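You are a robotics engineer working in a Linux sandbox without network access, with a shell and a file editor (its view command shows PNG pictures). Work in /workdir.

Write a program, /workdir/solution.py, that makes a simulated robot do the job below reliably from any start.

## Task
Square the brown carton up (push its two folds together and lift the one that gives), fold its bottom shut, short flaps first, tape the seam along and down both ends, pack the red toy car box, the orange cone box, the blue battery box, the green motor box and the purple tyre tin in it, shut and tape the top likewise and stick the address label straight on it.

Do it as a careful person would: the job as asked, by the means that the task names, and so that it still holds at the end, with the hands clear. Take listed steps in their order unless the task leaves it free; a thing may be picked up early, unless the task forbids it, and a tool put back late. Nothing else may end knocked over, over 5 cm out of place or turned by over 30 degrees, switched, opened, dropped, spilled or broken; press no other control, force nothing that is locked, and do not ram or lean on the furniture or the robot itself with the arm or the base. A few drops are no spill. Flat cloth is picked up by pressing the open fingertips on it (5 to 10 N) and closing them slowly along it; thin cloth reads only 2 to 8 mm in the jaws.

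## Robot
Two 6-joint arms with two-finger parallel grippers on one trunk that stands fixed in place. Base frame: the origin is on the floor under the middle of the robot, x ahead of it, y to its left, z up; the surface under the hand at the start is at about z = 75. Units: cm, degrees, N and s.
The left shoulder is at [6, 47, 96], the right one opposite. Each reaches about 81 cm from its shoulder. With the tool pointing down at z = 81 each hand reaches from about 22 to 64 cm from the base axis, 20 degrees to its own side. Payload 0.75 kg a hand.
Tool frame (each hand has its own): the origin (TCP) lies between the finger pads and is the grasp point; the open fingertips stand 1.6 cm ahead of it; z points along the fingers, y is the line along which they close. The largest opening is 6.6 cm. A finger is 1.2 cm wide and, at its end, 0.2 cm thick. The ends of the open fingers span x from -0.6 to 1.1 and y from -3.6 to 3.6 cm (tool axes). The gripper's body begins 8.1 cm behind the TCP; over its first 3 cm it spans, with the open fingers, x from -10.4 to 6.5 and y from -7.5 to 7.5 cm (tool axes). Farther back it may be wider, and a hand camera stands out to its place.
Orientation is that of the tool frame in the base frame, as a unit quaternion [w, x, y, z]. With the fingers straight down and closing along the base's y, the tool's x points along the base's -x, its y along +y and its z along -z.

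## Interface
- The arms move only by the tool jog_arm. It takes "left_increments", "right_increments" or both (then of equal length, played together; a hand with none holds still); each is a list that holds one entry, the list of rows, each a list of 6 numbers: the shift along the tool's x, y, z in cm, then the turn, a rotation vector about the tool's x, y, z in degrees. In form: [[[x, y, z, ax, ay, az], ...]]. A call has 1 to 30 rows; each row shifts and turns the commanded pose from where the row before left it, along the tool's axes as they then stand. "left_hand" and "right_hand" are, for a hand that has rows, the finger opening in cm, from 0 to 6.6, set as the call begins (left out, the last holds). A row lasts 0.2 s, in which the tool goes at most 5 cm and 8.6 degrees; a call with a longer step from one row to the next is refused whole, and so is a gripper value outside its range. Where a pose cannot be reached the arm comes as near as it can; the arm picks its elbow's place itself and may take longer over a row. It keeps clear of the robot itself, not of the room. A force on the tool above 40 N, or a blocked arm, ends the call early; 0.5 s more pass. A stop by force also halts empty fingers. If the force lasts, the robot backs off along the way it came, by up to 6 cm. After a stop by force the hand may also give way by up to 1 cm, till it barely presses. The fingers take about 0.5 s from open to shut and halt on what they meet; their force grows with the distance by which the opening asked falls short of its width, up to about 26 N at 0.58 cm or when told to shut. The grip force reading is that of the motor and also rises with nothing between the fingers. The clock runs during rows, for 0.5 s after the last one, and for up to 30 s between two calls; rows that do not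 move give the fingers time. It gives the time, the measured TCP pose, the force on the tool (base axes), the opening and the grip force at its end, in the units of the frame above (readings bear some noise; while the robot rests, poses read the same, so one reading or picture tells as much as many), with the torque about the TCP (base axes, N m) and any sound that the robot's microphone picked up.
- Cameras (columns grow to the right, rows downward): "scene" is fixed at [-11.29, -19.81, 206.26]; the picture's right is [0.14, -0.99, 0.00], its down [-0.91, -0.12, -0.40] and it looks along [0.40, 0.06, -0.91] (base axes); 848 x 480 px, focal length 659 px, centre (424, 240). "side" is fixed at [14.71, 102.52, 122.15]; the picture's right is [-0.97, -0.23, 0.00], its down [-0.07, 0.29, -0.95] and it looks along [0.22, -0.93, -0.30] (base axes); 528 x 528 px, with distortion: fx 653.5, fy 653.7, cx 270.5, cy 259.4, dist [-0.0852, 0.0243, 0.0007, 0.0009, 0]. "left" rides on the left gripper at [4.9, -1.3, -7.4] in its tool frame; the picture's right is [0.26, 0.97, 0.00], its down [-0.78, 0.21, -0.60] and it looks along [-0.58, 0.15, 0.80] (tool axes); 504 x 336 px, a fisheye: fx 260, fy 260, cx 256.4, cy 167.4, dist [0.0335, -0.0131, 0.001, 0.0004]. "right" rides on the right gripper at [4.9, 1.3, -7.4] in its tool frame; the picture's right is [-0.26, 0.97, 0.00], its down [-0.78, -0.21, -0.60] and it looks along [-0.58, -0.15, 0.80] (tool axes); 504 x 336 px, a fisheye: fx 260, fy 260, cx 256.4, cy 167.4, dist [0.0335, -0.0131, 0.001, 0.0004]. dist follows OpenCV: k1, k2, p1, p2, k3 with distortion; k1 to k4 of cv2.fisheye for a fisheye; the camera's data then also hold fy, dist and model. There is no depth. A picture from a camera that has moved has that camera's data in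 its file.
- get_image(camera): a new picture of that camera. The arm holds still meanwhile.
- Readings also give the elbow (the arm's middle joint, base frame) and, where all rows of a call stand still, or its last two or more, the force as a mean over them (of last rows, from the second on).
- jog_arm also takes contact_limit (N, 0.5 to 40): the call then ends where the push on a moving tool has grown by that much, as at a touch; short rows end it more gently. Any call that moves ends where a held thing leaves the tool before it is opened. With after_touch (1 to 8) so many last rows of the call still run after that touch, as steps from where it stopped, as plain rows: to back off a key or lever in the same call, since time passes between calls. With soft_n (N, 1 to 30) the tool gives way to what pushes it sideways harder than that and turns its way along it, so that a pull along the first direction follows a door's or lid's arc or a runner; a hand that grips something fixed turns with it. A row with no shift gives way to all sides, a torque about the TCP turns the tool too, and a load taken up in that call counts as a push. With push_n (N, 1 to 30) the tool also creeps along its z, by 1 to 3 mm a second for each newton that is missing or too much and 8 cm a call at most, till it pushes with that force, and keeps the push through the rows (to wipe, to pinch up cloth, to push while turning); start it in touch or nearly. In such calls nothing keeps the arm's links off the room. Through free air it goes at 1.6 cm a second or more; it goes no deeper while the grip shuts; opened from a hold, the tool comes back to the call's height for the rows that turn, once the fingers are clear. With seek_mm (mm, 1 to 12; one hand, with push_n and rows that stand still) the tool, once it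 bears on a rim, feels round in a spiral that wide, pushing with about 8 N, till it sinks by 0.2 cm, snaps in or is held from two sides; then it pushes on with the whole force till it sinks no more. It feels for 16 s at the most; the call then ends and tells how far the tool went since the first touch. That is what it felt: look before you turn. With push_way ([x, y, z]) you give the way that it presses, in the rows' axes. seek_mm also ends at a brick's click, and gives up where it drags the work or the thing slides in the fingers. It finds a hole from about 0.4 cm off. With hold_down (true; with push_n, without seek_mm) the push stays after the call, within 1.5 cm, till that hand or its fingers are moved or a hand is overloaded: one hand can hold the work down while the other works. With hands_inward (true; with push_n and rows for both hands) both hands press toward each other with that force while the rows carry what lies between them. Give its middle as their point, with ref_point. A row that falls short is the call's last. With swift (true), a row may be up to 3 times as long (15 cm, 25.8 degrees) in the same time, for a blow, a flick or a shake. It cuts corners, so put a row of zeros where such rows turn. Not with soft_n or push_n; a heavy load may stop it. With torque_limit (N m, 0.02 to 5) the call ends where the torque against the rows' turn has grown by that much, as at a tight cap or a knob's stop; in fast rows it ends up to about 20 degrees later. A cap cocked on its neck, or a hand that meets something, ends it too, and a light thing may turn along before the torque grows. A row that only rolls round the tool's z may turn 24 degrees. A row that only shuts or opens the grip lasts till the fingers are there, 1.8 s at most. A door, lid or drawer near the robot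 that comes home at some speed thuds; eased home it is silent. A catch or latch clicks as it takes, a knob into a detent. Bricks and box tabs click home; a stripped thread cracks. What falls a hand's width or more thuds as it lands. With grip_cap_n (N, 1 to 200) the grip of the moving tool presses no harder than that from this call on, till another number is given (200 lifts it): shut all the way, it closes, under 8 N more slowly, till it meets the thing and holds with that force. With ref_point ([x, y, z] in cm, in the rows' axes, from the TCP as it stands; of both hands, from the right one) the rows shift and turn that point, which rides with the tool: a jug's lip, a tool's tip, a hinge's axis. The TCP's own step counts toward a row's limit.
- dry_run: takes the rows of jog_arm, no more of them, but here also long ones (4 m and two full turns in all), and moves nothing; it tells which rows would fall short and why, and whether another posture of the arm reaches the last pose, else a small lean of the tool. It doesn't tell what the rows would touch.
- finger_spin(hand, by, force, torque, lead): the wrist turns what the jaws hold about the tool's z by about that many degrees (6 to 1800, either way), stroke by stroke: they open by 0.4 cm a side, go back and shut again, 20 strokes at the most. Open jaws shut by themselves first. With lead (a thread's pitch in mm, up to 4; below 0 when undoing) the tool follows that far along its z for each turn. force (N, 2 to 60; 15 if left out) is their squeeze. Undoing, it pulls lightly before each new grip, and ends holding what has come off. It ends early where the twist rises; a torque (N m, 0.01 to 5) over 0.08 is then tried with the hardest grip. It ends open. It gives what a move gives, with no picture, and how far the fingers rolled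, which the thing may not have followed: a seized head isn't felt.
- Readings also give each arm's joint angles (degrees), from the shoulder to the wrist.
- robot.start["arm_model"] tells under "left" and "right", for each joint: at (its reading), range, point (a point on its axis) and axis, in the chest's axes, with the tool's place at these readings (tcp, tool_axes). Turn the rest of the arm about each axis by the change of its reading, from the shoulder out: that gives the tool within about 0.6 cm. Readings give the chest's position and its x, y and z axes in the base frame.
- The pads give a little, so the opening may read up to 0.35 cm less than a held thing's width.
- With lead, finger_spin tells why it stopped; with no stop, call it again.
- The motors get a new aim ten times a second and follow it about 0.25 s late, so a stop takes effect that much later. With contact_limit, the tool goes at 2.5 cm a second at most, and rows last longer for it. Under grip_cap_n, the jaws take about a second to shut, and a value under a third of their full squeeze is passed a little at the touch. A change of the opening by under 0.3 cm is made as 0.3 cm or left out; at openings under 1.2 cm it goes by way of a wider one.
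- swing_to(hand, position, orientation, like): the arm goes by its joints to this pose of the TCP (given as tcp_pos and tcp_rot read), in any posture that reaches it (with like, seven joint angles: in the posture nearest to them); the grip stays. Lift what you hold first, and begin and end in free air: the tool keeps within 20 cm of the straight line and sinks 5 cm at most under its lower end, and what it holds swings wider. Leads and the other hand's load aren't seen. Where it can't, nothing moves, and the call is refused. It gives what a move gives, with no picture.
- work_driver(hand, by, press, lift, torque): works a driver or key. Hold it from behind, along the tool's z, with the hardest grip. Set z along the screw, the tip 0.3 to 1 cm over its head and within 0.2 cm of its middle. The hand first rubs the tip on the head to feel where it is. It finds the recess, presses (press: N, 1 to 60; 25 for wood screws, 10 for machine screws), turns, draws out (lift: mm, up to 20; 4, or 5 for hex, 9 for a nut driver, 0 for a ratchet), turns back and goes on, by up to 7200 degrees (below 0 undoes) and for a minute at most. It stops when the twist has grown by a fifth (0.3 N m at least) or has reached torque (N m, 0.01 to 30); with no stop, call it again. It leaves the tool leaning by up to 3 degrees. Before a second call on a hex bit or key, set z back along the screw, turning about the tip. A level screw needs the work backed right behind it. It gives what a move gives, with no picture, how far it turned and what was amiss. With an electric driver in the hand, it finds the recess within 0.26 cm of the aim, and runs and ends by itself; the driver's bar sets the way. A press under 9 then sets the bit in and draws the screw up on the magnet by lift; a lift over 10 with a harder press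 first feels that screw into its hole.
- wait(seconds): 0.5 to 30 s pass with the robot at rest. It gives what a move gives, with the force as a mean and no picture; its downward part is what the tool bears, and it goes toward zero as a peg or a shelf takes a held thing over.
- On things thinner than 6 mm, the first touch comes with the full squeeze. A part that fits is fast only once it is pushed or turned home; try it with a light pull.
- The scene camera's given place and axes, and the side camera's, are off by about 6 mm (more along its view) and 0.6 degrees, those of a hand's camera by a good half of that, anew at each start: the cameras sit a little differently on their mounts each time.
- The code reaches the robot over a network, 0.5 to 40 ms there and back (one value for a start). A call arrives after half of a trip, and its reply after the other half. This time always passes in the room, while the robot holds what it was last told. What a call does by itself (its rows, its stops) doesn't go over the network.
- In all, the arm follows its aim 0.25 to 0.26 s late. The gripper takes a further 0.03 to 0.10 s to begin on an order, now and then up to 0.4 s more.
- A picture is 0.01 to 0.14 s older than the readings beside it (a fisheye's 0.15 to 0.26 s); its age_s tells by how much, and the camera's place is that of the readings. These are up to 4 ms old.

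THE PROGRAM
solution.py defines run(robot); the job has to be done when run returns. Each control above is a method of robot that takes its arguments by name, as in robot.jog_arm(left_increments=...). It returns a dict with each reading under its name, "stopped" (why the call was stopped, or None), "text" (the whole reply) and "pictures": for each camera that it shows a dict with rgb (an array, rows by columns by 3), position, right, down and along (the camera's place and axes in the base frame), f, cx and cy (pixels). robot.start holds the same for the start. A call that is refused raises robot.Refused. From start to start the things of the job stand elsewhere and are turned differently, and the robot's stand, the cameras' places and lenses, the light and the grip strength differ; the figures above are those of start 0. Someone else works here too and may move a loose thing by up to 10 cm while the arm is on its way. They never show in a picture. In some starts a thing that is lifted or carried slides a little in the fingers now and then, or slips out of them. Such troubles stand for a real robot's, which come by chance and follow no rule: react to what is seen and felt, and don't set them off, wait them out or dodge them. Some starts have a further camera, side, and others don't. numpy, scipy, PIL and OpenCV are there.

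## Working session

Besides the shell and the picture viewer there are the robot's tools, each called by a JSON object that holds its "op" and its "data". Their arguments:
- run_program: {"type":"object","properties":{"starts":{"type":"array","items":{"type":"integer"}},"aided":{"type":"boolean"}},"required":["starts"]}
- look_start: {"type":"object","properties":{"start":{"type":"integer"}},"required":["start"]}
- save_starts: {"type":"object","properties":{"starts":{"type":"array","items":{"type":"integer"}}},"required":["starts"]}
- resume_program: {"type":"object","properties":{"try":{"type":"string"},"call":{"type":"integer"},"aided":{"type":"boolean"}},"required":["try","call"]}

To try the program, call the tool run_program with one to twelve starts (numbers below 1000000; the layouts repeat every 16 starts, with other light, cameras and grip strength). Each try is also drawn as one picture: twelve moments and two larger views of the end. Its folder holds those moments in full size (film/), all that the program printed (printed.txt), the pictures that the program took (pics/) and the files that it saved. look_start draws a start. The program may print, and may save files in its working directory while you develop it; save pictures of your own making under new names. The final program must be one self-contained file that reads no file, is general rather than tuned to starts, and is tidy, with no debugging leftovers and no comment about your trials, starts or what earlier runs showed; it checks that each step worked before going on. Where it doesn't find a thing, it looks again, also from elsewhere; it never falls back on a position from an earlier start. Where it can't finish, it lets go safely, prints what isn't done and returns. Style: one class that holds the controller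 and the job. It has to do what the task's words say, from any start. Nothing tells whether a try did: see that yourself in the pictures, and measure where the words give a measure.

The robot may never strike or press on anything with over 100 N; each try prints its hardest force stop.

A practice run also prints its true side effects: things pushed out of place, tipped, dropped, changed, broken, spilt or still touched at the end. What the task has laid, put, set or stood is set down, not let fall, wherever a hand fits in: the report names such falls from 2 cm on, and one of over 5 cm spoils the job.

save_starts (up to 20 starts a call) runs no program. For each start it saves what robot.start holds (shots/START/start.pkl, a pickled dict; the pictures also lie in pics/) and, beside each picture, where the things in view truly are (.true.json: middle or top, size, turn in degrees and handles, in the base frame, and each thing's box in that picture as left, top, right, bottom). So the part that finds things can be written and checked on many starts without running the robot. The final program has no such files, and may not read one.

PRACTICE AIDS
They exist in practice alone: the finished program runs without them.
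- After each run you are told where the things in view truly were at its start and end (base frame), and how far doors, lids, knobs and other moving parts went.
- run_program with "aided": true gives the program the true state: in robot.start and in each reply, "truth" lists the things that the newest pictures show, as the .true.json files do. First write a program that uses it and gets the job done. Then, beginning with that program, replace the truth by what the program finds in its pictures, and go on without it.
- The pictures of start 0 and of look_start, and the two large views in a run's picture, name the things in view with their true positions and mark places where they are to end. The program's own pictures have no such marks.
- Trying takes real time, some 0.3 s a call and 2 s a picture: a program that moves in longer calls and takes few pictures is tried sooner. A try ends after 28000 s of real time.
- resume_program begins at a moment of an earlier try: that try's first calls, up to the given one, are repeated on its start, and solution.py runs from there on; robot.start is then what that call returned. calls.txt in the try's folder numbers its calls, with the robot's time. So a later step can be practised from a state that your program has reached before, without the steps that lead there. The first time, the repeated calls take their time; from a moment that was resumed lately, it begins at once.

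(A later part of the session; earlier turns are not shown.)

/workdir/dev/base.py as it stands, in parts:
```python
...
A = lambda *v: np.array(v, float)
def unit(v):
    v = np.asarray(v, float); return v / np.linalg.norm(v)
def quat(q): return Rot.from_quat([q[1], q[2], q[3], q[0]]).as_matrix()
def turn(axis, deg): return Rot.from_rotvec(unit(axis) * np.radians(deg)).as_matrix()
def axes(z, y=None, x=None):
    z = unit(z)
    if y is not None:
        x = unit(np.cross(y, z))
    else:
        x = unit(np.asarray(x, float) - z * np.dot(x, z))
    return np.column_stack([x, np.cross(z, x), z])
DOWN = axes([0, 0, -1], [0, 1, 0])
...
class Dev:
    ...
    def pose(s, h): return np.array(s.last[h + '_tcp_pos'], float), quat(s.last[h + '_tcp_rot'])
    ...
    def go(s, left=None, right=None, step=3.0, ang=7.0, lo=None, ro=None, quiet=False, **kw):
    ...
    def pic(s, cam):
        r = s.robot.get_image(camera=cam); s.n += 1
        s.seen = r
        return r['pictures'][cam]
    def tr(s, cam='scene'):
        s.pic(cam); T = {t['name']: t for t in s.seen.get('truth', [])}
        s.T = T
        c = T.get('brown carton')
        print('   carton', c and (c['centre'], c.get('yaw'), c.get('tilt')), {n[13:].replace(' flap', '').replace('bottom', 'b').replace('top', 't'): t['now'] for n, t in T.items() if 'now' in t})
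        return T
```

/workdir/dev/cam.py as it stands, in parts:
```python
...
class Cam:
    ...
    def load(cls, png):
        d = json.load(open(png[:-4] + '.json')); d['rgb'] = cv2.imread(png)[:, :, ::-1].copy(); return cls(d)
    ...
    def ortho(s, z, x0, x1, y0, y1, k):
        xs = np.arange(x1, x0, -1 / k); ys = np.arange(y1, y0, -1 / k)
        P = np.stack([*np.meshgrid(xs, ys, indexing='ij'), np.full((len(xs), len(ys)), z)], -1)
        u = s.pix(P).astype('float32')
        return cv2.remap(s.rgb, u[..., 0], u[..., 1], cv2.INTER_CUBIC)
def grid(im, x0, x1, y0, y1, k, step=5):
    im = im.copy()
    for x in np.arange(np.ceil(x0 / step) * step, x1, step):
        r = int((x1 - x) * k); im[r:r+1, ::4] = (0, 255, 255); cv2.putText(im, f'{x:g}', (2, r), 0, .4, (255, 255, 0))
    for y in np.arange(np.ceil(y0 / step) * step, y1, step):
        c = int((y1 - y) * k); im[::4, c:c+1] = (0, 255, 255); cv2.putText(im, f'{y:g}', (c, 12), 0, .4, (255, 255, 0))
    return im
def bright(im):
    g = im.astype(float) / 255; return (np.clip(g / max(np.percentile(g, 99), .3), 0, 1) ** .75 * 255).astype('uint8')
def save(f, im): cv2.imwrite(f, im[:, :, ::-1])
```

View /workdir/v/a.png

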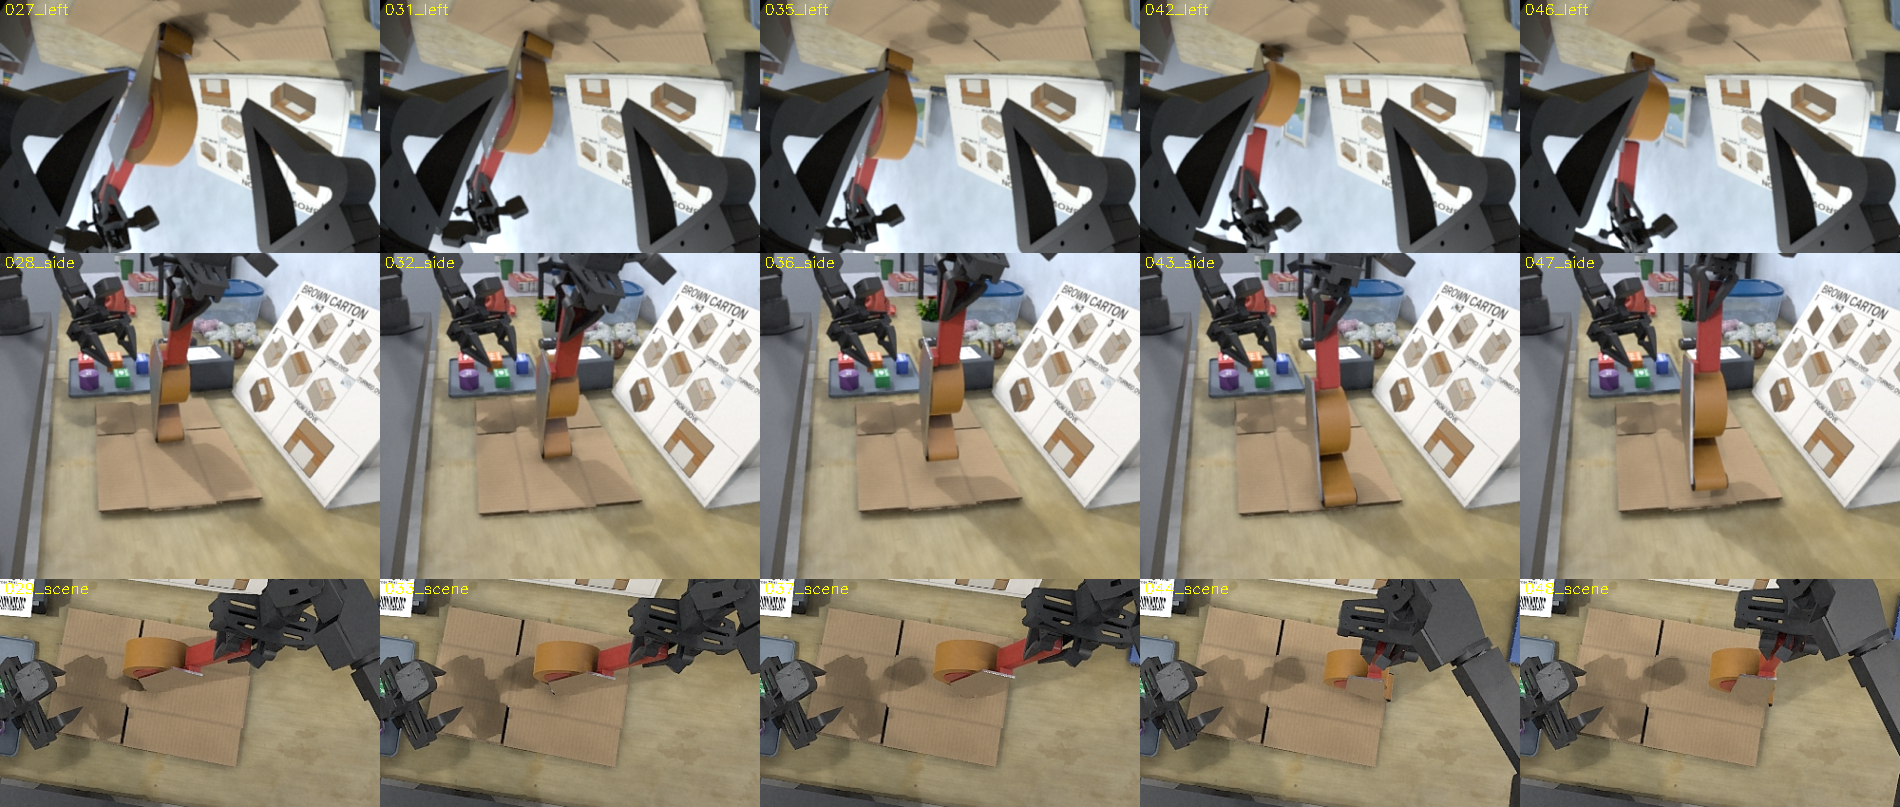

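```bash
cd /workdir; rm v/a.png; python3 - <<'E'
import pickle, json, numpy as np, glob
import sys; sys.path.insert(0,'dev')
from cam import *
ims=[]
for k in range(16):
    c=Cam.load(f'shots/{k}/pics/000_scene.png'); im=grid(bright(c.ortho(75.5,15,80,-70,45,4)),15,80,-70,45,4,10); cv2.putText(im,str(k),(400,250),0,.8,(255,0,255),2); ims.append(im)
save('v/a.png',np.vstack([np.hstack(ims[i:i+4]) for i in range(0,16,4)]))
E
```

```text
(no output)
```

View /workdir/v/a.png

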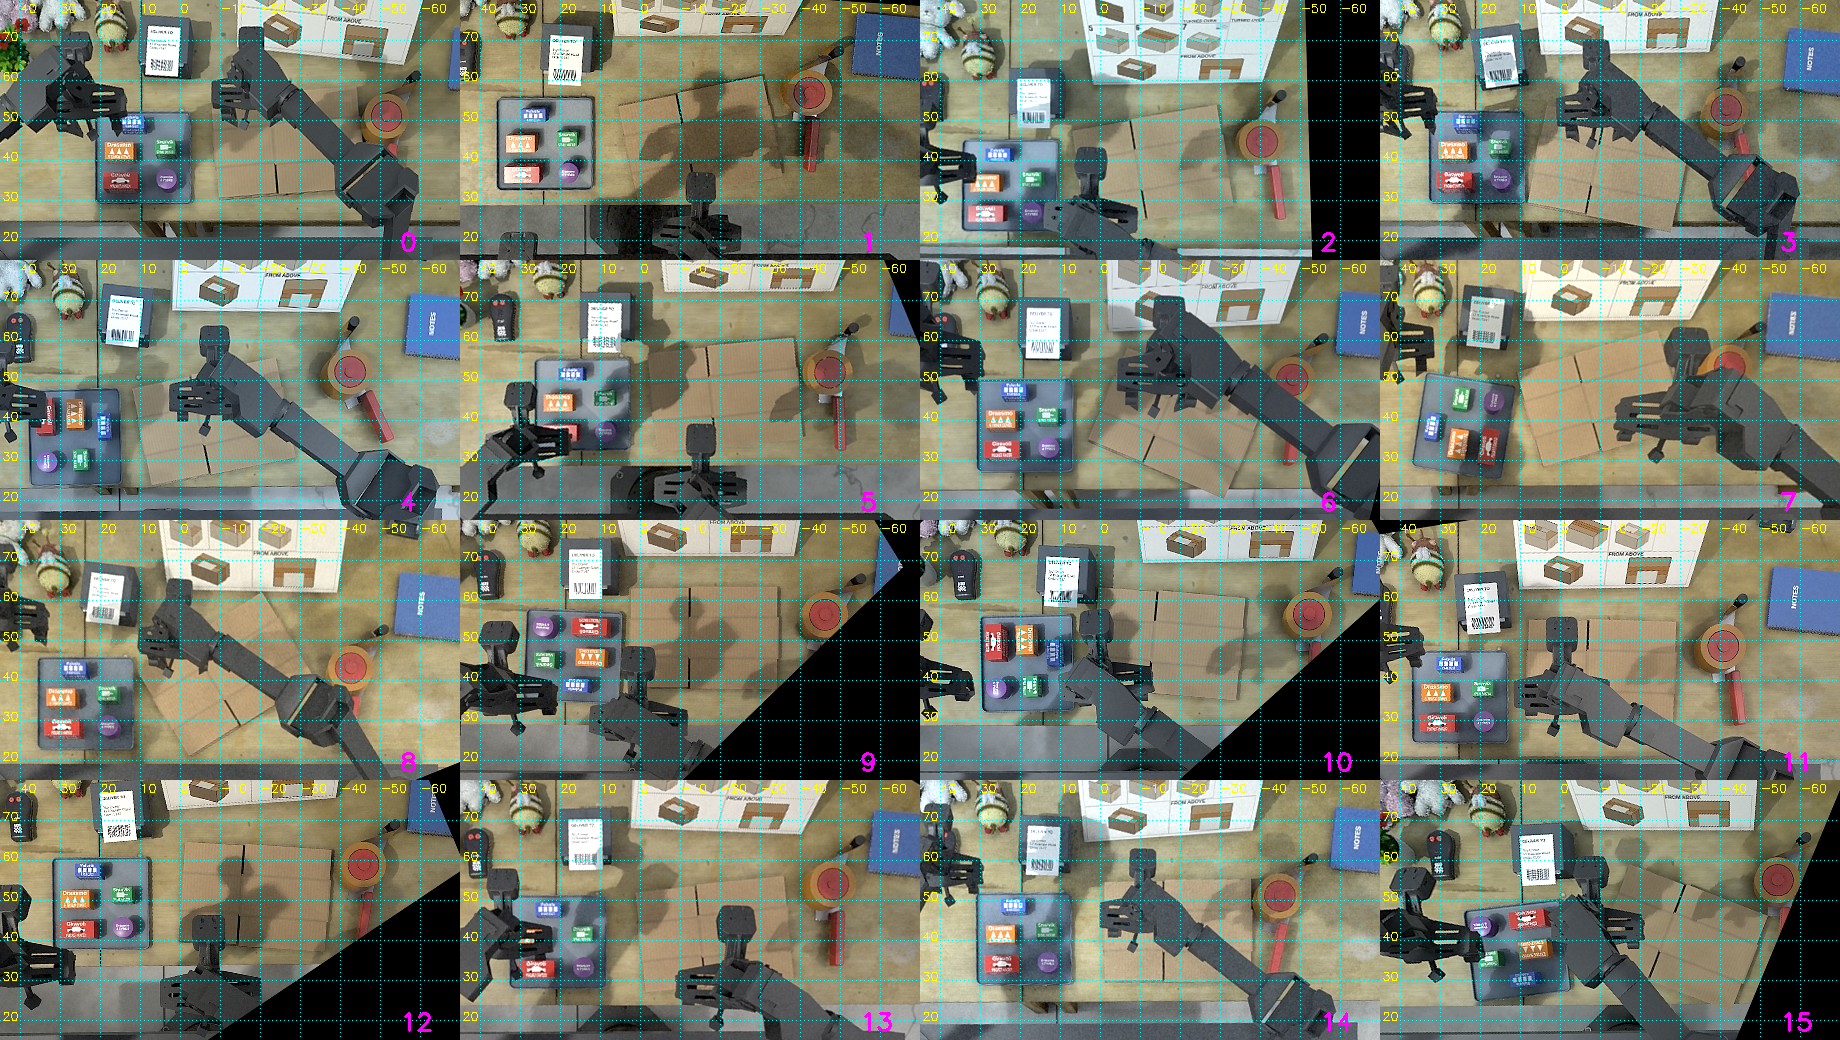

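```bash
cd /workdir; cat > dev/geo.py <<'E'
# ---- kinematics and clearance model -------------------------------------------------
SIDE = {'left': 1, 'right': -1}
def shoulder(h): return A(6, 47 * SIDE[h], 96)
def joints(h, p, R, flip=False):
    """six joint angles, elbow and wrist; None when out of reach"""
    w = p - 20 * R[:, 2]; d = w - shoulder(h); D = np.linalg.norm(d)
    if D > 60.5: return None
    az = np.arctan2(d[1], d[0]); e = A(np.cos(az), np.sin(az), 0); j = A(-e[1], e[0], 0)
    up = np.arctan2(np.hypot(d[0], d[1]), d[2]) - np.arccos((30.59 ** 2 + D * D - 900) / (2 * 30.59 * D))
    el = shoulder(h) + 30.59 * (e * np.sin(up) + Z * np.cos(up)); f = (w - el) / 30
    q2 = np.degrees(up) - 11.2; q4 = np.degrees(np.arctan2(f @ e, f[2])) % 360 - q2
    n = np.cross(j, f); z = R[:, 2]; sg = -1 if flip else 1
    q6 = sg * np.degrees(np.arccos(np.clip(z @ f, -1, 1))); q5 = np.arctan2(sg * z @ j, sg * z @ n)
    k = j * np.cos(q5) - n * np.sin(q5); q7 = np.arctan2(np.cross(k, R[:, 1]) @ z, k @ R[:, 1]); m = -SIDE[h]
    return A(m * np.degrees(az), q2, q4, m * np.degrees(q5), q6, m * np.degrees(q7)), el, w
def slack(h, p, R):
    """degrees to the nearest joint limit"""
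    r = joints(h, p, R)
    if r is None: return -5 * (np.linalg.norm(p - 20 * R[:, 2] - shoulder(h)) - 60.5) - 10
    q = r[0]
    return min(70 - q[1], q[2] - 15, 175 - abs(q[3]), 126 - q[4], q[4] - 10, 175 - abs(q[5]))
def block(lo, hi, d=.7):
    g = [np.linspace(a, b, max(2, int(np.ceil((b - a) / d)) + 1)) for a, b in zip(lo, hi)]
    P = np.stack(np.meshgrid(*g, indexing='ij'), -1).reshape(-1, 3)
    return P[(np.isclose(P, lo) | np.isclose(P, hi)).any(1)]
def finger_pts(o):
    out = []
    for z in np.arange(1.6, -7.6, -.35):
        t = 1.6 - z; w = min(.6 + .375 * t, 2.9); c = .25 * max(0, 1 - t / 6); i = .105 * min(t, 6); b = .2 + .425 * min(t, 5.6)
        for x in np.linspace(c - w, c + w, 2 + int(w * 3)):
            for y in (i, (i + b) / 2, b): out += [(x, o / 2 + y, z), (x, -o / 2 - y, z)]
    return np.array(out)
def body_pts(h):
    s = -1.3 * SIDE[h]
    return np.vstack([block((-3.3, -7.5, -10), (3.3, 7.5, -7.8)), block((3.5, s - 1.6, -9), (6.4, s + 1.6, -6.8)), block((-10.8, -2.2, -14), (-6, 2.2, -10)),
                      block((-7, -1.5, -14), (-3, 1.5, -11)), block((-3, -3, -23), (3, 3, -10), 1)])
BODY = {h: body_pts(h) for h in SIDE}
def hand_pts(h, p, R, o, part='all'):
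    P = [] if part == 'body' else [finger_pts(o) @ R.T + p]
    if part != 'fingers':
        P.append(BODY[h] @ R.T + p); r = joints(h, p, R)
        if r:
            t = np.linspace(0, 1, 25)[:, None]; c = r[2] + t * (r[1] - r[2])
            P += [c + 3 * v for v in (X, -X, Y, -Y, Z, -Z)]
    return np.vstack(P)
def gap(P, boxes):
    """least signed distance from the points to the boxes {name: (centre, axes, half sizes)}"""
    out = {}
    for n, (c, R, hs) in boxes.items():
        q = np.abs((P - c) @ R) - hs
        out[n] = (np.linalg.norm(np.maximum(q, 0), axis=1) + np.minimum(q.max(1), 0)).min()
    return out
def carton_boxes(O, K, th=90, fl=None):
    """O: middle of the front wall's inner face. K columns: u (left to right fold), v (bottom to top), n (into the tube)"""
    fl = fl or {}; r = np.radians(th); e = A(np.cos(r), 0, np.sin(r)); a = A(-10.65, 0, 0); b = -a; d = a + 14.3 * e; c = b + 14.3 * e; out = {}
    for n, p, q, short in (('front', a, b, 0), ('right', b, c, 1), ('back', c, d, 0), ('left', d, a, 1)):
        u = unit(q - p); i = np.cross(u, Y); m = (p + q) / 2 - .175 * i; L = np.linalg.norm(q - p) / 2; hg = 4.6 if short else 5.05
        out[n] = (m, np.column_stack([u, Y, i]), A(L + (0 if short else .35), hg, .175))
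        for end, sg in (('b', -1), ('t', 1)):
            f = np.radians(fl.get(n[0] + end, 0)); w = sg * Y * np.cos(f) + i * np.sin(f)
            out[n[0] + end] = (m + sg * Y * hg + 3.83 * w, np.column_stack([u, w, np.cross(u, w)]), A(L + (-.1 if short else .35), 3.83, .175))
    return {n: (O + K @ c, K @ R, hs) for n, (c, R, hs) in out.items()}
def tipped(t, R, o=0, f=0): return (np.asarray(t, float) - R @ A(.25, f * o / 2, 1.6), R)
E
cat > dev/view.py <<'E'
exec(open('/workdir/dev/base.py').read()); exec(open('/workdir/dev/geo.py').read())
import itertools
def draw(scenes, lim=((10, 70), (-45, 30), (73, 125)), k=7, out='/workdir/v/a.png'):
    rows = []
    for boxes, pts in scenes:
        ims = []
        for (i, si), (j, sj) in (((1, -1), (0, -1)), ((1, -1), (2, -1)), ((0, 1), (2, -1))):
            W = int((lim[i][1] - lim[i][0]) * k); H = int((lim[j][1] - lim[j][0]) * k); im = np.full((H, W, 3), 255, 'uint8')
            f = lambda P: np.stack([(P[..., i] - lim[i][si < 0]) * si * k, (P[..., j] - lim[j][sj < 0]) * sj * k], -1).round().astype(int)
            for P, col in zip(pts, ((200, 120, 0), (0, 140, 0), (0, 0, 220), (200, 0, 200))):
                u = f(P); u = u[(u >= 0).all(1) & (u[:, 0] < W) & (u[:, 1] < H)]; im[u[:, 1], u[:, 0]] = col
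            for n, (c, R, hs) in boxes.items():
                S = np.array(list(itertools.product((-1, 1), repeat=3))); u = f(c + (S * hs) @ R.T)
                for a, b in itertools.combinations(range(8), 2):
                    if (S[a] != S[b]).sum() == 1: cv2.line(im, tuple(map(int, u[a])), tuple(map(int, u[b])), (30, 70, 130), 1)
            cv2.rectangle(im, (0, 0), (W - 1, H - 1), (0, 0, 0)); ims.append(im)
        H = max(m.shape[0] for m in ims); rows.append(np.hstack([np.pad(m, ((0, H - m.shape[0]), (0, 0), (0, 0))) for m in ims]))
    cv2.imwrite(out, np.vstack(rows))
def worst(g, n=3): return ' '.join(f'{k}:{v:.1f}' for k, v in sorted(g.items(), key=lambda t: t[1])[:n])
def box(lo, hi): lo, hi = A(*lo), A(*hi); return ((lo + hi) / 2, np.eye(3), (hi - lo) / 2)
E
python3 - <<'E'
exec(open('dev/view.py').read())
print(joints('right',A(37.82,-17.79,99.1),quat([-0.004,-0.001,1.0,-0.005]))[0], joints('left',A(33.45,11.54,104.68),quat([-0.004,0.001,1.0,0.005]))[0])
K=turn(Z,-5)
print(joints('right',A(41.01,-36.02,77.25),K@turn(X,35)@turn(Z,90)@DOWN)[0],'-1 28 123 58 43 -135')
print(joints('left',A(45.12,-9.12,76.41),K@turn(X,-48)@turn(Z,-90)@DOWN)[0],'46 68 46 52 43 -80')
# left stop at A: best orientation
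for cx,cy,edge in ((38,-2,19),(50,-20,34),(42,-19,24)):
  O=A(cx,cy,75.35); K=np.column_stack([-Y,X,Z])
  obs={'table':box((edge,-99,60),(99,99,75)),'plat':box((-20,-99,60),(19,99,83)),'tray':box((edge+3,cy+14,70),(edge+27,60,76.2)),'items':box((edge+5,cy+16,70),(edge+25,60,79.1))}
  cb={th:carton_boxes(O,K,th) for th in (2,45,70,94)}
  for xl in (-7,-9,-11):
    res=[]
    for az in range(-90,30,10):
      for el in range(25,70,5):
        for roll in (0,-20,20,-45,45,90,-90,180):
            z=turn(Z,az)@A(np.cos(np.radians(el)),0,-np.sin(np.radians(el))); R=axes(z,y=turn(Z,az)@Y)@turn(Z,roll)
            F=finger_pts(0)@R.T; t=F[:8*2]
            p=A(cx+xl-t[:,0].mean(),cy+11-t[:,1].min(),75-t[:,2].min())
            if slack('left',p,R)<3: continue
            B=hand_pts('left',p,R,0,'body')[::3]; g=gap(B,obs); 
            if min(g.values())<.5: continue
            for th in (70,94): g.update({f'{n}{th}':v for n,v in gap(B,{n:cb[th][n] for n in ('lb','bb','left')}).items()})
            gf=gap(F+p,{**{n:cb[94][n] for n in ('lb','left')}}); g['fing']=min(gf.values())*3+2
            g['f2']=min(gap(F+p,{n:obs[n] for n in ('tray','items')}).values())+1
            res.append((min(g.values()),az,el,roll,worst(g)))
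    for r in sorted(res,reverse=True)[:3]: print(cx,cy,xl,np.round(r[:4],1),r[4])
E
```

```text
[42.6  15.5  82.6  -0.11 82.62 42.5 ] [52.25 18.54 67.41  0.01 94.78 52.14]
[  -0.75   27.84  122.72   57.41   42.76 -133.78] -1 28 123 58 43 -135
[ 45.63  68.7   43.99  52.63  45.21 -80.64] 46 68 46 52 43 -80
38 -2 -7 [ -0. -90.  60. -20.] left94:-0.0 lb94:-0.0 bb94:0.1
38 -2 -7 [ -0. -90.  65. 180.] lb94:-0.0 left94:-0.0 f2:0.7
38 -2 -7 [ -0. -80.  65. 180.] left94:-0.0 lb94:-0.0 f2:0.7
38 -2 -9 [ -0. -90.  65. 180.] lb94:-0.0 f2:0.7 left94:1.1
38 -2 -9 [ -0. -80.  65. 180.] lb94:-0.0 f2:0.7 plat:1.4
38 -2 -9 [ -0.1 -90.   60.  180. ] lb94:-0.1 f2:0.4 items:0.7
38 -2 -11 [ -0. -90.  65. 180.] lb94:-0.0 plat:0.5 f2:0.7
38 -2 -11 [ -0. -90.  60. -45.] left94:-0.0 f2:0.0 bb94:0.0
38 -2 -11 [ -0.1 -90.   60.  180. ] lb94:-0.1 f2:0.4 plat:0.5
50 -20 -7 [  0.6 -30.   40.  180. ] lb94:0.6 f2:0.6 items:0.7
50 -20 -7 [  0.5 -30.   35.  -20. ] items:0.5 f2:0.6 tray:0.7
50 -20 -7 [  0.5 -20.   35.  180. ] lb94:0.5 f2:0.7 fing:1.5
50 -20 -9 [  1.5 -10.   35.   45. ] bb94:1.5 fing:1.5 f2:1.5
50 -20 -9 [  1.4 -10.   30.  -20. ] plat:1.4 f2:1.5 fing:1.5
50 -20 -9 [  1.2 -20.   35.  -45. ] lb94:1.2 f2:1.2 fing:1.5
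50 -20 -11 [  1.7 -20.   40.  -45. ] f2:1.7 fing:1.7 lb94:2.3
50 -20 -11 [  1.6 -10.   35.  -45. ] fing:1.6 f2:1.8 plat:1.9
50 -20 -11 [  1.6 -20.   35.  -45. ] f2:1.6 fing:1.7 plat:2.1
42 -19 -7 [ -0. -90.  60. -20.] left94:-0.0 lb94:-0.0 bb94:0.1
42 -19 -7 [ -0.   0.  40. -90.] lb94:-0.0 lb70:0.0 table:1.1
42 -19 -7 [-0.  0. 40. 90.] lb94:-0.0 lb70:0.1 table:1.1
42 -19 -9 [  0.7 -30.   45.   45. ] f2:0.7 plat:0.8 bb94:0.8
42 -19 -9 [  0.6 -30.   45.  -20. ] lb94:0.6 items:0.9 f2:1.0
42 -19 -9 [  0.6 -20.   45.  -20. ] lb94:0.6 bb94:0.7 lb70:1.1
42 -19 -11 [  0.8 -40.   45.  -45. ] f2:0.8 items:0.9 plat:0.9
42 -19 -11 [  0.6 -40.   45.  -20. ] plat:0.6 items:0.9 f2:1.0
42 -19 -11 [  0.6 -20.   50.  -45. ] lb94:0.6 plat:0.6 bb94:0.8
```

```bash
cd /workdir; cat >> dev/base.py <<'E'
    def tip(s, h, f=0):
        p, R = s.pose(h); return p + R @ A(.25, f * s.last[h + '_opening'] / 2, 1.6)
E
cat > dev/b <<'E'
#!/bin/sh
cd /workdir; cat dev/base.py dev/geo.py dev/$1.py > solution.py; python3 -c "import ast;ast.parse(open('solution.py').read())"
E
chmod +x dev/b
cat > dev/e7.py <<'E'
def run(robot):
    d = Dev(robot)
    K = turn(Z, -2); c = A(41.1, -3.0, 75)
    W = lambda x, s, z: c + K @ A(x, 11 - s, z)
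    L = lambda s, z, t: tipped(W(-6.7, s - .2, z), K @ turn(X, -t) @ DOWN)
    R = lambda s, z, t=14, x=-6.7, yaw=0: tipped(W(x, s, z), turn(Z, yaw) @ K @ turn(X, t) @ DOWN, 6.6, -1)
    d.go(left=L(-1.2, 12, 10), right=R(38.5, 12, 14), lo=0, ro=6.6, quiet=True)
    d.go(left=L(-1.2, 2, 10), right=R(38.5, 2, 14), step=2)
    d.go(left=L(-1.2, -1.5, 10), step=.3, contact_limit=5); print(d.tip('left'))
    d.go(right=R(38.5, -1.5, 14), step=.3, contact_limit=5); print(d.tip('right', -1))
    zl = d.tip('left')[2] - 75; zr = d.tip('right', -1)[2] - 75
    d.go(left=L(-1.2, zl - .6, 10), right=R(38.5, zr + .9, 14)); d.tr('side'); d.pic('left'); d.pic('right')
    d.go(left=L(0, zl - .6, 10), right=R(35, zr + .7, 14), step=.5); d.tr('side')
    for i in range(1, 7):
        d.go(left=L(.3 * i, zl - .6, 10), right=R(35 - .5 * i, zr + .7 + i, 14), step=.5); T = d.tr('side')
        if T['brown carton left wall']['now'] > 4: break
E
dev/b e7
```

```text
(no output)
```

{"op": "run_program", "data": {"starts": [11], "aided": true}}

```text
start 11: the program ran to its end; ended at 19 s after 22 calls; force stops 1, the hardest at 40 N; side effects: none; picture: runs/015_start11/film.png
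truly, at the start (base frame, cm): brown carton middle [41.1, -3.0, 75.2], turned -92.0 degrees; red toy car box middle [27.7, 29.3, 77.2], turned -90.0 degrees; brown carton inside top [36.6, -2.9, 82.8], turned -92.0 degrees; orange cone box middle [35.1, 29.7, 77.0], turned -90.0 degrees; blue battery box middle [42.0, 26.5, 77.2], turned -90.0 degrees; green motor box middle [36.1, 18.5, 76.9], turned -90.0 degrees; purple tyre tin middle [28.1, 18.1, 77.2], turned -90.0 degrees; address label middle [53.8, 17.8, 82.5], turned -86.0 degrees; grey order tray middle [34.5, 24.5, 75.6], turned -90.0 degrees; brown carton left bottom flap middle [32.7, 0.8, 75.8], turned to 0.0 degrees (shut 90.0, open 0.0); brown carton front bottom flap middle [32.2, -2.7, 75.2], turned to 0.0 degrees (shut 90.0, open 0.0); brown carton left wall middle [41.2, 0.5, 75.8], turned to 2.0 degrees (shut 90.0, open 0.0); label feeder middle [56.4, 18.0, 78.7], turned -86.0 degrees; remote control middle [56.2, 44.0, 76.3], turned -86.0 degrees; brown carton back bottom flap middle [31.8, -17.7, 76.1], turned to 0.0 degrees (shut 90.0, open 0.0); brown carton left top flap middle [49.7, 0.2, 75.8], turned to 0.0 degrees (shut 90.0, open 0.0)
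truly, at the end (base frame, cm): brown carton middle [42.0, -2.1, 75.2], turned -94.0 degrees; red toy car box middle [27.7, 29.3, 77.2], turned -90.0 degrees; brown carton inside top [37.5, -1.8, 82.8], turned -94.0 degrees; orange cone box middle [35.1, 29.7, 77.0], turned -90.0 degrees; blue battery box middle [42.0, 26.5, 77.2], turned -90.0 degrees; green motor box middle [36.1, 18.5, 76.9], turned -90.0 degrees; purple tyre tin middle [28.1, 18.1, 77.2], turned -90.0 degrees; address label middle [53.8, 17.8, 82.5], turned -86.0 degrees; brown carton right bottom flap middle [32.3, -20.0, 75.4], turned to 0.1 degrees (shut 90.0, open 0.0); brown carton left bottom flap middle [33.7, 2.0, 75.8], turned to 0.0 degrees (shut 90.0, open 0.0); brown carton back bottom flap middle [32.1, -16.4, 76.1], turned to 0.2 degrees (shut 90.0, open 0.0); brown carton right wall middle [40.7, -20.6, 75.4], turned to 2.0 degrees (shut 90.0, open 0.0); brown carton left wall middle [42.2, 1.4, 75.8], turned to 2.0 degrees (shut 90.0, open 0.0); brown carton back wall middle [41.0, -17.0, 76.1], turned to 178.0 degrees (shut 90.0, open 0.0); brown carton front bottom flap middle [33.1, -1.5, 75.2], turned to 0.4 degrees (shut 90.0, open 0.0); grey order tray middle [34.5, 24.5, 75.6], turned -90.0 degrees
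truly, parts that move: brown carton left bottom flap turns from 90 (shut) to 0 (open) degrees: 0 at the start, 0 to 0.4 on the way, 0 at the end; brown carton front bottom flap turns from 90 (shut) to 0 (open) degrees: 0 at the start, -0.1 to 0.4 on the way, 0.4 at the end; brown carton left wall turns from 90 (shut) to 0 (open) degrees: 2 at the start, 2 to 2 on the way, 2 at the end; brown carton back bottom flap turns from 90 (shut) to 0 (open) degrees: 0 at the start, 0 to 0.2 on the way, 0.2 at the end; brown carton left top flap turns from 90 (shut) to 0 (open) degrees: 0 at the start, 0 to 0 on the way, 0 at the end; brown carton right bottom flap turns from 90 (shut) to 0 (open) degrees: -0 at the start, -0 to 0.1 on the way, 0.1 at the end; brown carton right wall turns from 90 (shut) to 0 (open) degrees: 2 at the start, 2 to 2 on the way, 2 at the end; brown carton back wall turns from 90 (shut) to 0 (open) degrees: 178 at the start, 178 to 178 on the way, 178 at the end
 rot=[ 0.2 -0.2 -0.3] F=[-7.  17.2  8.3] o=0.0 g=25.3 j=[50 38  0 94 10 42 40] 
#13 t=15.1 (0.9s) r p=[ 33.41 -24.44  78.62] err=[-0.54 -1.49 -1.54] rot=[-1.9  2.1 -0.6] F=[ -1.9 -11.6  -5.8] o=6.6 g=0.1 j=[ 33  20   0 124  20  33  19] 
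   carton ([41.5, -1.9, 75.3], -94.0, 1) {'right b': -0.0, 'left b': 0.3, 'back b': 0.0, 'right wall': 2.0, 'left wall': 2.0, 'back wall': 178.0, 'front b': 0.0, 'right t': -0.0}
#15 t=16.2 (0.9s) l p=[35.48  8.83 76.75] err=[0.46 1.03 0.55] rot=[ 0.6  0.  -0.4] F=[-10.7  21.4  11.7] o=0.0 g=25.1 j=[50 38  0 93 10 43 41] 
#15 t=16.2 (0.9s) r p=[ 33.48 -24.4   79.35] err=[-0.49 -1.95 -1.81] rot=[-2.6  2.6 -0.9] F=[ -1.3 -18.6  -6. ] o=6.6 g=0.1 j=[ 34  19   0 123  19  35  22] 
   carton ([41.6, -1.9, 75.5], -94.0, 2) {'right b': -0.0, 'left b': 0.3, 'right wall': 2.0, 'back b': 0.0, 'left wall': 2.0, 'back wall': 178.0, 'front b': 0.0, 'right t': -0.0}
#17 t=17.3 (1.0s) l p=[35.52  8.82 76.76] err=[0.51 1.32 0.56] rot=[ 0.9 -0.  -0.5] F=[-12.2  25.   14.6] o=0.0 g=25.2 j=[50 38  0 93  9 43 41] 
#17 t=17.3 (1.0s) r p=[ 33.58 -24.36  80.24] err=[-0.4  -2.41 -1.92] rot=[-2.9  2.7 -1.1] F=[ -2.3 -22.2  -5.7] o=6.6 g=0.3 j=[ 34  18   0 123  17  37  23] 
   carton ([41.6, -1.9, 75.8], -94.0, 3) {'right b': -0.0, 'left b': 0.4, 'right wall': 2.0, 'back b': 0.0, 'left wall': 2.0, 'back wall': 178.0, 'front b': -0.0, 'right t': -0.0}
#19 t=18.5 (1.0s) l p=[35.57  8.81 76.76] err=[0.57 1.61 0.56] rot=[ 1.4  0.2 -0.6] F=[-12.7  30.9  18.3] o=0.0 g=24.9 j=[50 38  0 92  9 44 41] 
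#19 t=18.5 (1.0s) r p=[ 33.7  -24.3   81.02] err=[-0.3  -2.85 -2.14] rot=[-3.5  2.9 -1.2] F=[ -1.7 -27.9  -5. ] o=6.6 g=0.2 j=[ 34  17   0 122  16  39  25] 
   carton ([41.7, -1.9, 76.0], -94.0, 4) {'right b': -0.0, 'left b': 0.4, 'right wall': 2.0, 'back b': -0.0, 'left wall': 2.0, 'back wall': 178.0, 'front b': -0.1, 'right t': -0.0}
#21 t=19.4 (0.8s) l p=[35.65  8.74 76.81] err=[0.66 1.84 0.61] rot=[ 1.4  0.3 -0.7] F=[ 1.1 -2.   0.7] o=0.0 g=0.1 j=[50 38  0 92  9 44 41] 
#21 t=19.4 (0.8s) r p=[ 33.96 -24.27  81.36] err=[-0.06 -3.32 -2.8 ] rot=[-3.6  2.6 -1.4] F=[2.6 2.  1.1] o=6.6 g=0.1 j=[ 34  16   0 121  15  39  26] 
   STOP stopped in row 2 (left hand): the force on the tool passed its limit at 40 N (the readings are from after the stop); the commanded pose is now the measured one
   carton ([42.0, -2.1, 75.2], -94.0, 0) {'right b': 0.1, 'left b': 0.0, 'back b': 0.2, 'right wall': 2.0, 'left wall': 2.0, 'back wall': 178.0, 'front b': 0.4, 'right t': -0.1}
```

```bash
cd /workdir; head -14 runs/015*/printed.txt | cut -c1-170; dev/m 3 600 side/-2/130,230,430,400 left/0 right/0
```

```text
#2 t=4.3 (0.8s) l p=[35.36  9.83 79.29] err=[ 0.26 -0.07  0.71] rot=[-0.2 -0.6 -0. ] F=[ 0.5 -0.3  1.7] o=0.0 g=25.5 j=[49 33  0 96 10 43 40] 
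#2 t=4.3 (0.8s) r p=[ 34.04 -26.92  80.12] err=[0.25 0.52 0.77] rot=[ 1.3 -0.4  0.1] F=[2.2 0.9 2.5] o=6.6 g=0.1 j=[ 28  15   0 128  26  31   8] 
#3 t=6.9 (1.4s) l p=[35.41  9.77 76.78] err=[ 0.31 -0.13  1.7 ] rot=[-0.2 -0.6 -0. ] F=[-1.9  2.6  0. ] o=0.0 g=26.3 j=[49 36  0 96 10 40 40] 
   STOP stopped in row 11 (left hand): the force on the tool changed by as much as was asked; the commanded pose now lies on the row's line, as far along as the tool got
[35.17  9.49 75.2 ]
#4 t=9.9 (1.8s) r p=[ 34.33 -26.73  77.54] err=[0.54 0.71 1.69] rot=[ 1.7 -0.9  0. ] F=[0.3 0.8 4.5] o=6.54 g=0.0 j=[ 28  20   0 128  31  26   3] 
   STOP stopped in row 12 (right hand): the force on the tool changed by as much as was asked; the commanded pose now lies on the row's line, as far along as the tool got
[ 34.02 -29.43  75.11]
#5 t=10.6 (0.5s) l p=[35.35  9.64 76.77] err=[ 0.25 -0.26  0.57] rot=[-0.6 -0.4 -0. ] F=[ 1.8 -1.5  1.6] o=0.0 g=26.2 j=[49 36  0 96 11 40 39] 
#5 t=10.6 (0.5s) r p=[ 33.73 -27.34  77.74] err=[-0.06  0.1  -0.62] rot=[-0.2  0.7  0.1] F=[ 4.5  2.3 -4.9] o=6.6 g=0.0 j=[ 28  19   0 128  26  29   7] 
   carton ([41.1, -3.0, 75.2], -92.0, 0) {'right b': -0.0, 'right wall': 2.0, 'back b': 0.0, 'left b': 0.0, 'left wall': 2.0, 'back wall': 178.0, 'front b': 0.0}
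#9 t=12.8 (1.4s) l p=[35.27  8.87 76.79] err=[0.22 0.17 0.59] rot=[-0.4 -0.4 -0.1] F=[-4.2  8.   2.2] o=0.0 g=25.5 j=[50 37  0 94 10 41 40] 
#9 t=12.8 (1.4s) r p=[ 34.   -24.53  78.36] err=[ 0.09 -0.58  0.2 ] rot=[-0.1  0.1 -0.5] F=[-6.3 -9.8  3.6] o=6.6 g=0.1 j=[ 32  20   0 125  24  29  15] 
   carton ([41.6, -1.8, 75.2], -93.0, 0) {'right b': -0.0, 'left b': 0.3, 'back b': 0.0, 'right wall': 2.0, 'left wall': 2.0, 'back wall': 178.0, 'front b': 0.0, 'right t
/workdir/runs/015_start11 3 (400, 1800, 3)
```

View /workdir/v/a.png

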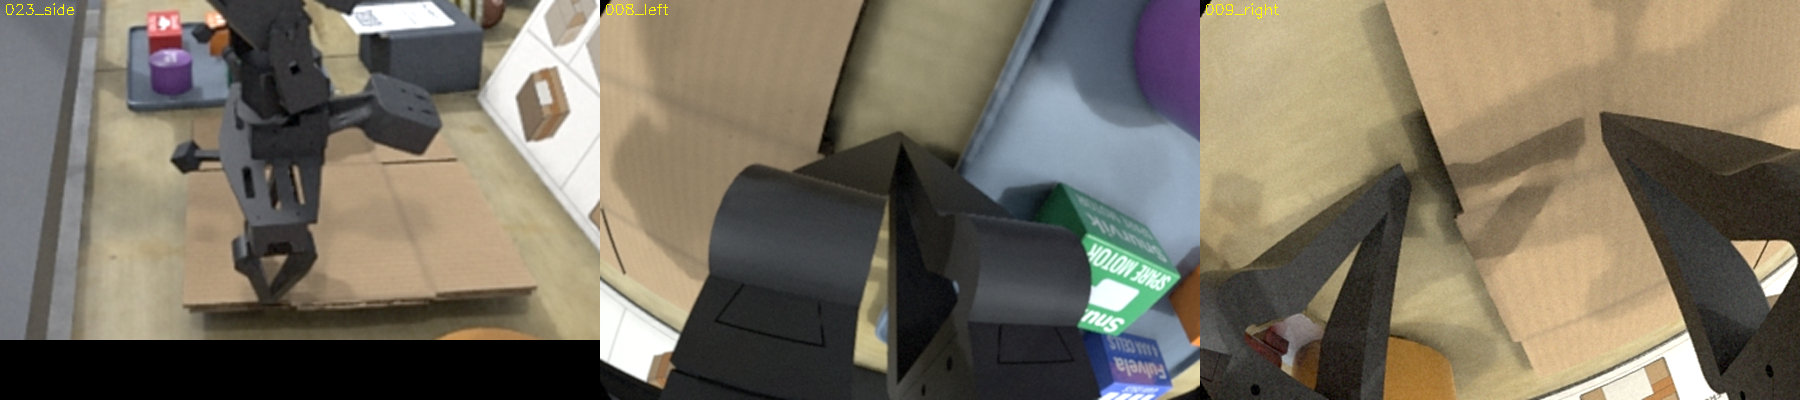

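```bash
cd /workdir; dev/m 2 900 side/-2/200,340,410,400 side/0/200,340,410,400 left/0/130,0,310,150 right/0/130,100,330,330
```

```text
/workdir/runs/015_start11 4 (1292, 1800, 3)
```

View /workdir/v/a.png

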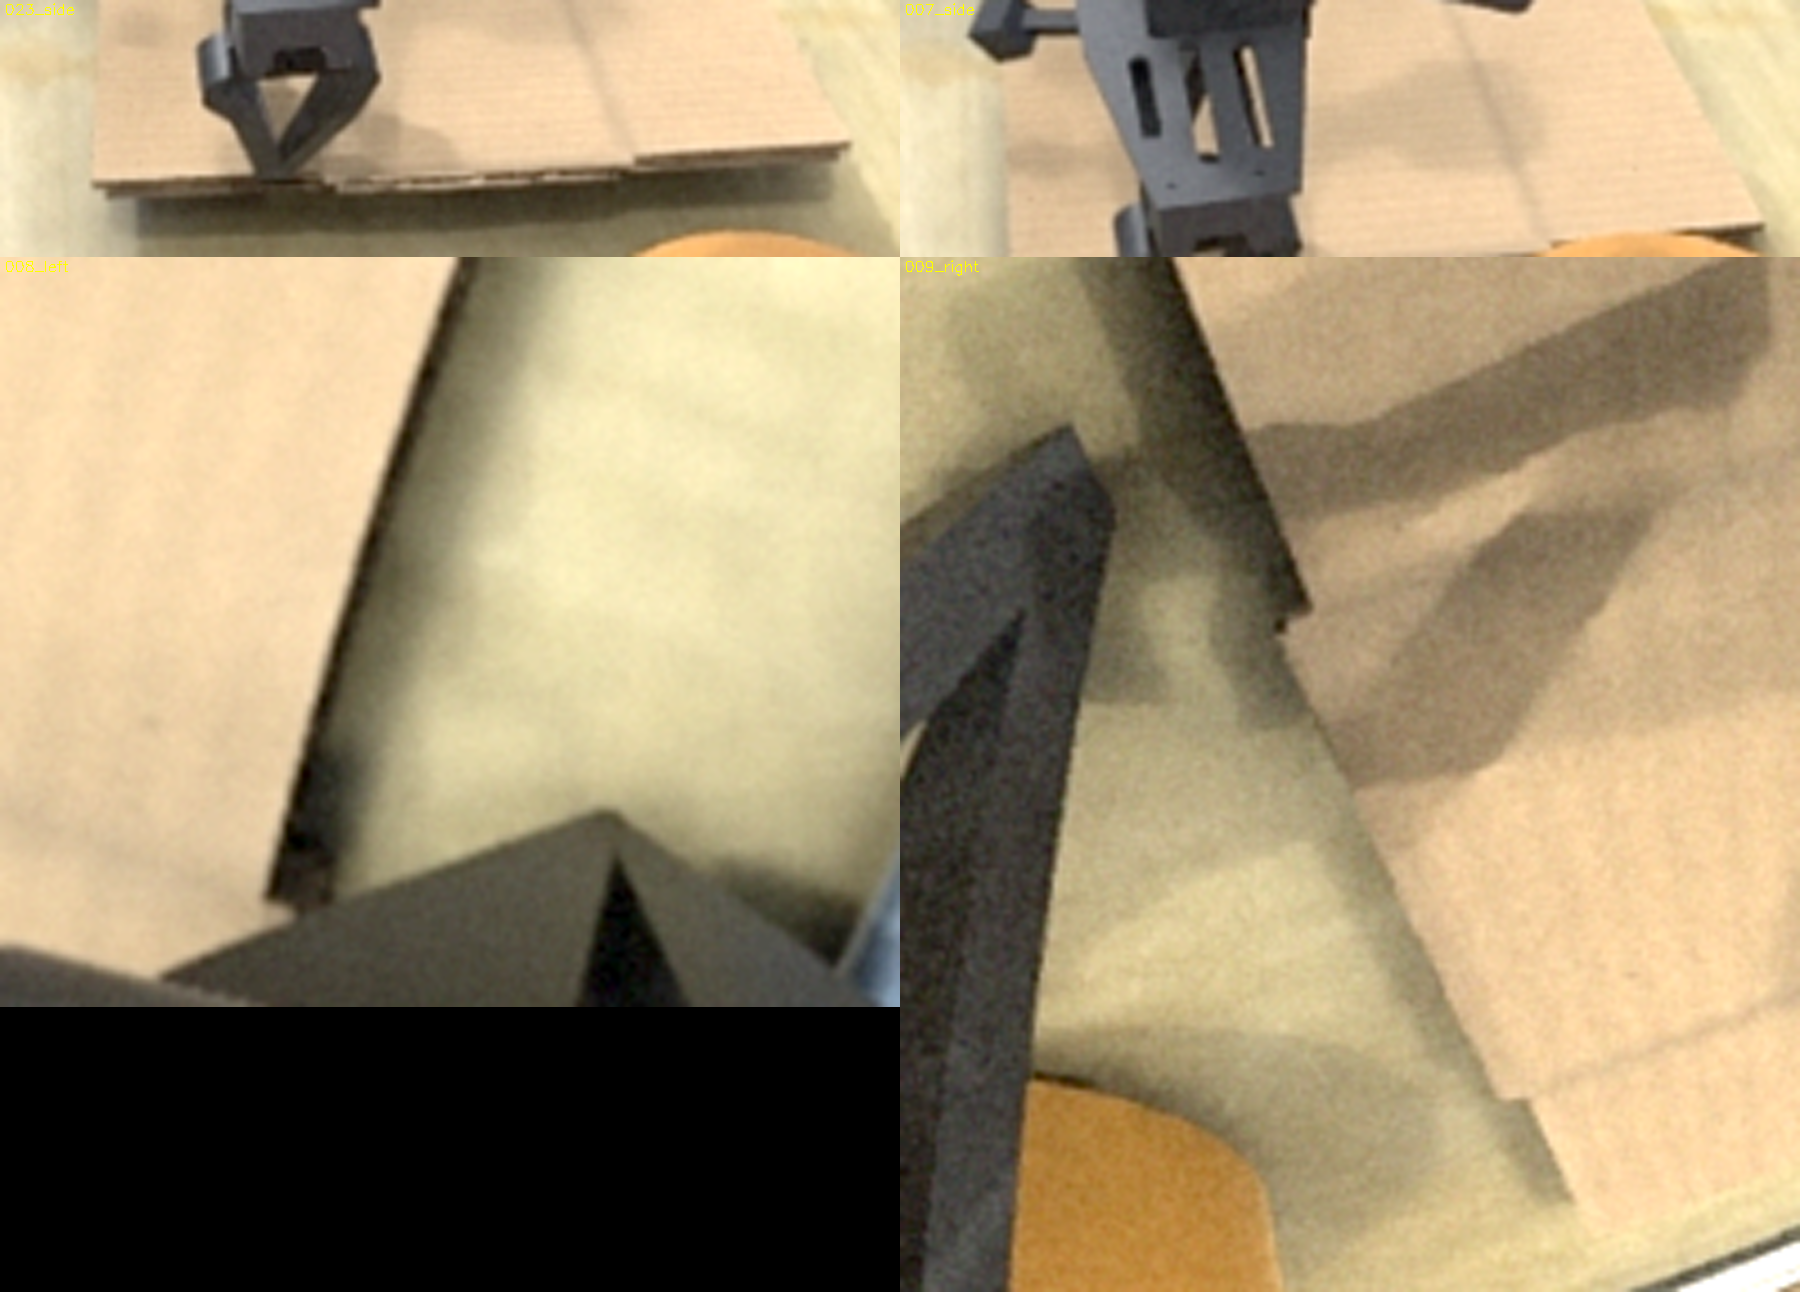

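```bash
cd /workdir; python3 - <<'E'
s=open('dev/geo.py').read()
s=s.replace("a = A(-10.65, 0, 0); b = -a; d = a + 14.3 * e; c = b + 14.3 * e","a = A(-11, 0, 0); b = -a; d = a + 15 * e; c = b + 15 * e").replace("A(L + (0 if short else .35), hg, .175)","A(L, hg, .175)").replace("A(L + (-.1 if short else .35), 3.83, .175)","A(L - .3, 3.83, .175)")
open('dev/geo.py','w').write(s)
s=open('dev/base.py').read()
s+='''    def settle(s, h, p, R, tol=.12, w=(1, 1, 1), n=5):
        for i in range(n):
            e = (p - s.pose(h)[0]) * w
            if np.abs(e).max() < tol: break
            s.go(**{h: [(s.cmd[h][0] + e, R)] * 2}, quiet=True)
    def F(s, h): return np.array(s.last[h + '_force'])
    def frame(s):
        c = s.T['brown carton']; return A(*c['centre'][:2], 75), turn(Z, c['yaw'] + 90)
'''
open('dev/base.py','w').write(s)
E
cat > dev/e8.py <<'E'
def run(robot):
    d = Dev(robot)
    K = turn(Z, -2); c = A(41.1, -3.0, 75)
    W = lambda x, s, z: c + K @ A(x, 11 - s, z)
    L = lambda s, z, t=24: tipped(W(-3, s - .6, z + .25), K @ turn(X, -t) @ turn(Z, 90) @ DOWN)
    R = lambda s, z, t=14, x=-3: tipped(W(x, s, z), K @ turn(X, t) @ DOWN, 6.6, -1)
    d.go(left=L(-1, 12), right=R(38.5, 12), lo=0, ro=6.6, quiet=True)
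    d.go(left=L(-1, 2), right=R(38.5, 2), step=2, quiet=True)
    d.go(left=L(-1, -1.5), step=.3, contact_limit=5, quiet=True)
    d.go(right=R(38.5, -1.5), step=.3, contact_limit=5, quiet=True)
    zl = d.tip('left')[2] - 75.25; zr = d.tip('right', -1)[2] - 75; print(zl, zr)
    for h in (.3, .6, .85):
        d.go(left=L(-.8, zl - .6), right=R(38.5, zr + h), quiet=True); d.settle('right', *R(38.5, zr + h), w=(0, 0, 1))
        zc = d.cmd['right'][0][2] - R(0, 0)[0][2]
        d.go(right=R(35.5, zc - .3), step=.5, quiet=True); print('height', d.tip('right', -1)[2] - 75 - zr); d.tr('side'); d.pic('left')
        for i in range(1, 7):
            d.go(left=L(-.8 + .25 * i, zl - .6), right=R(35.5 - .4 * i, zr + h + min(1.2 * i, 2.6)), step=.5, quiet=True); T = d.tr('side'); print(d.F('left'), d.F('right'), d.tip('right', -1)[2] - 75 - zr)
            if T['brown carton left wall']['now'] > 3: return
            if max(np.linalg.norm(d.F(k)) for k in SIDE) > 30: break
        d.go(left=L(-.8, zl - .6), right=[R(35.5, zr + 1), R(38.5, zr + 1)], step=.7, quiet=True)
E
dev/b e8
```

```text
(no output)
```

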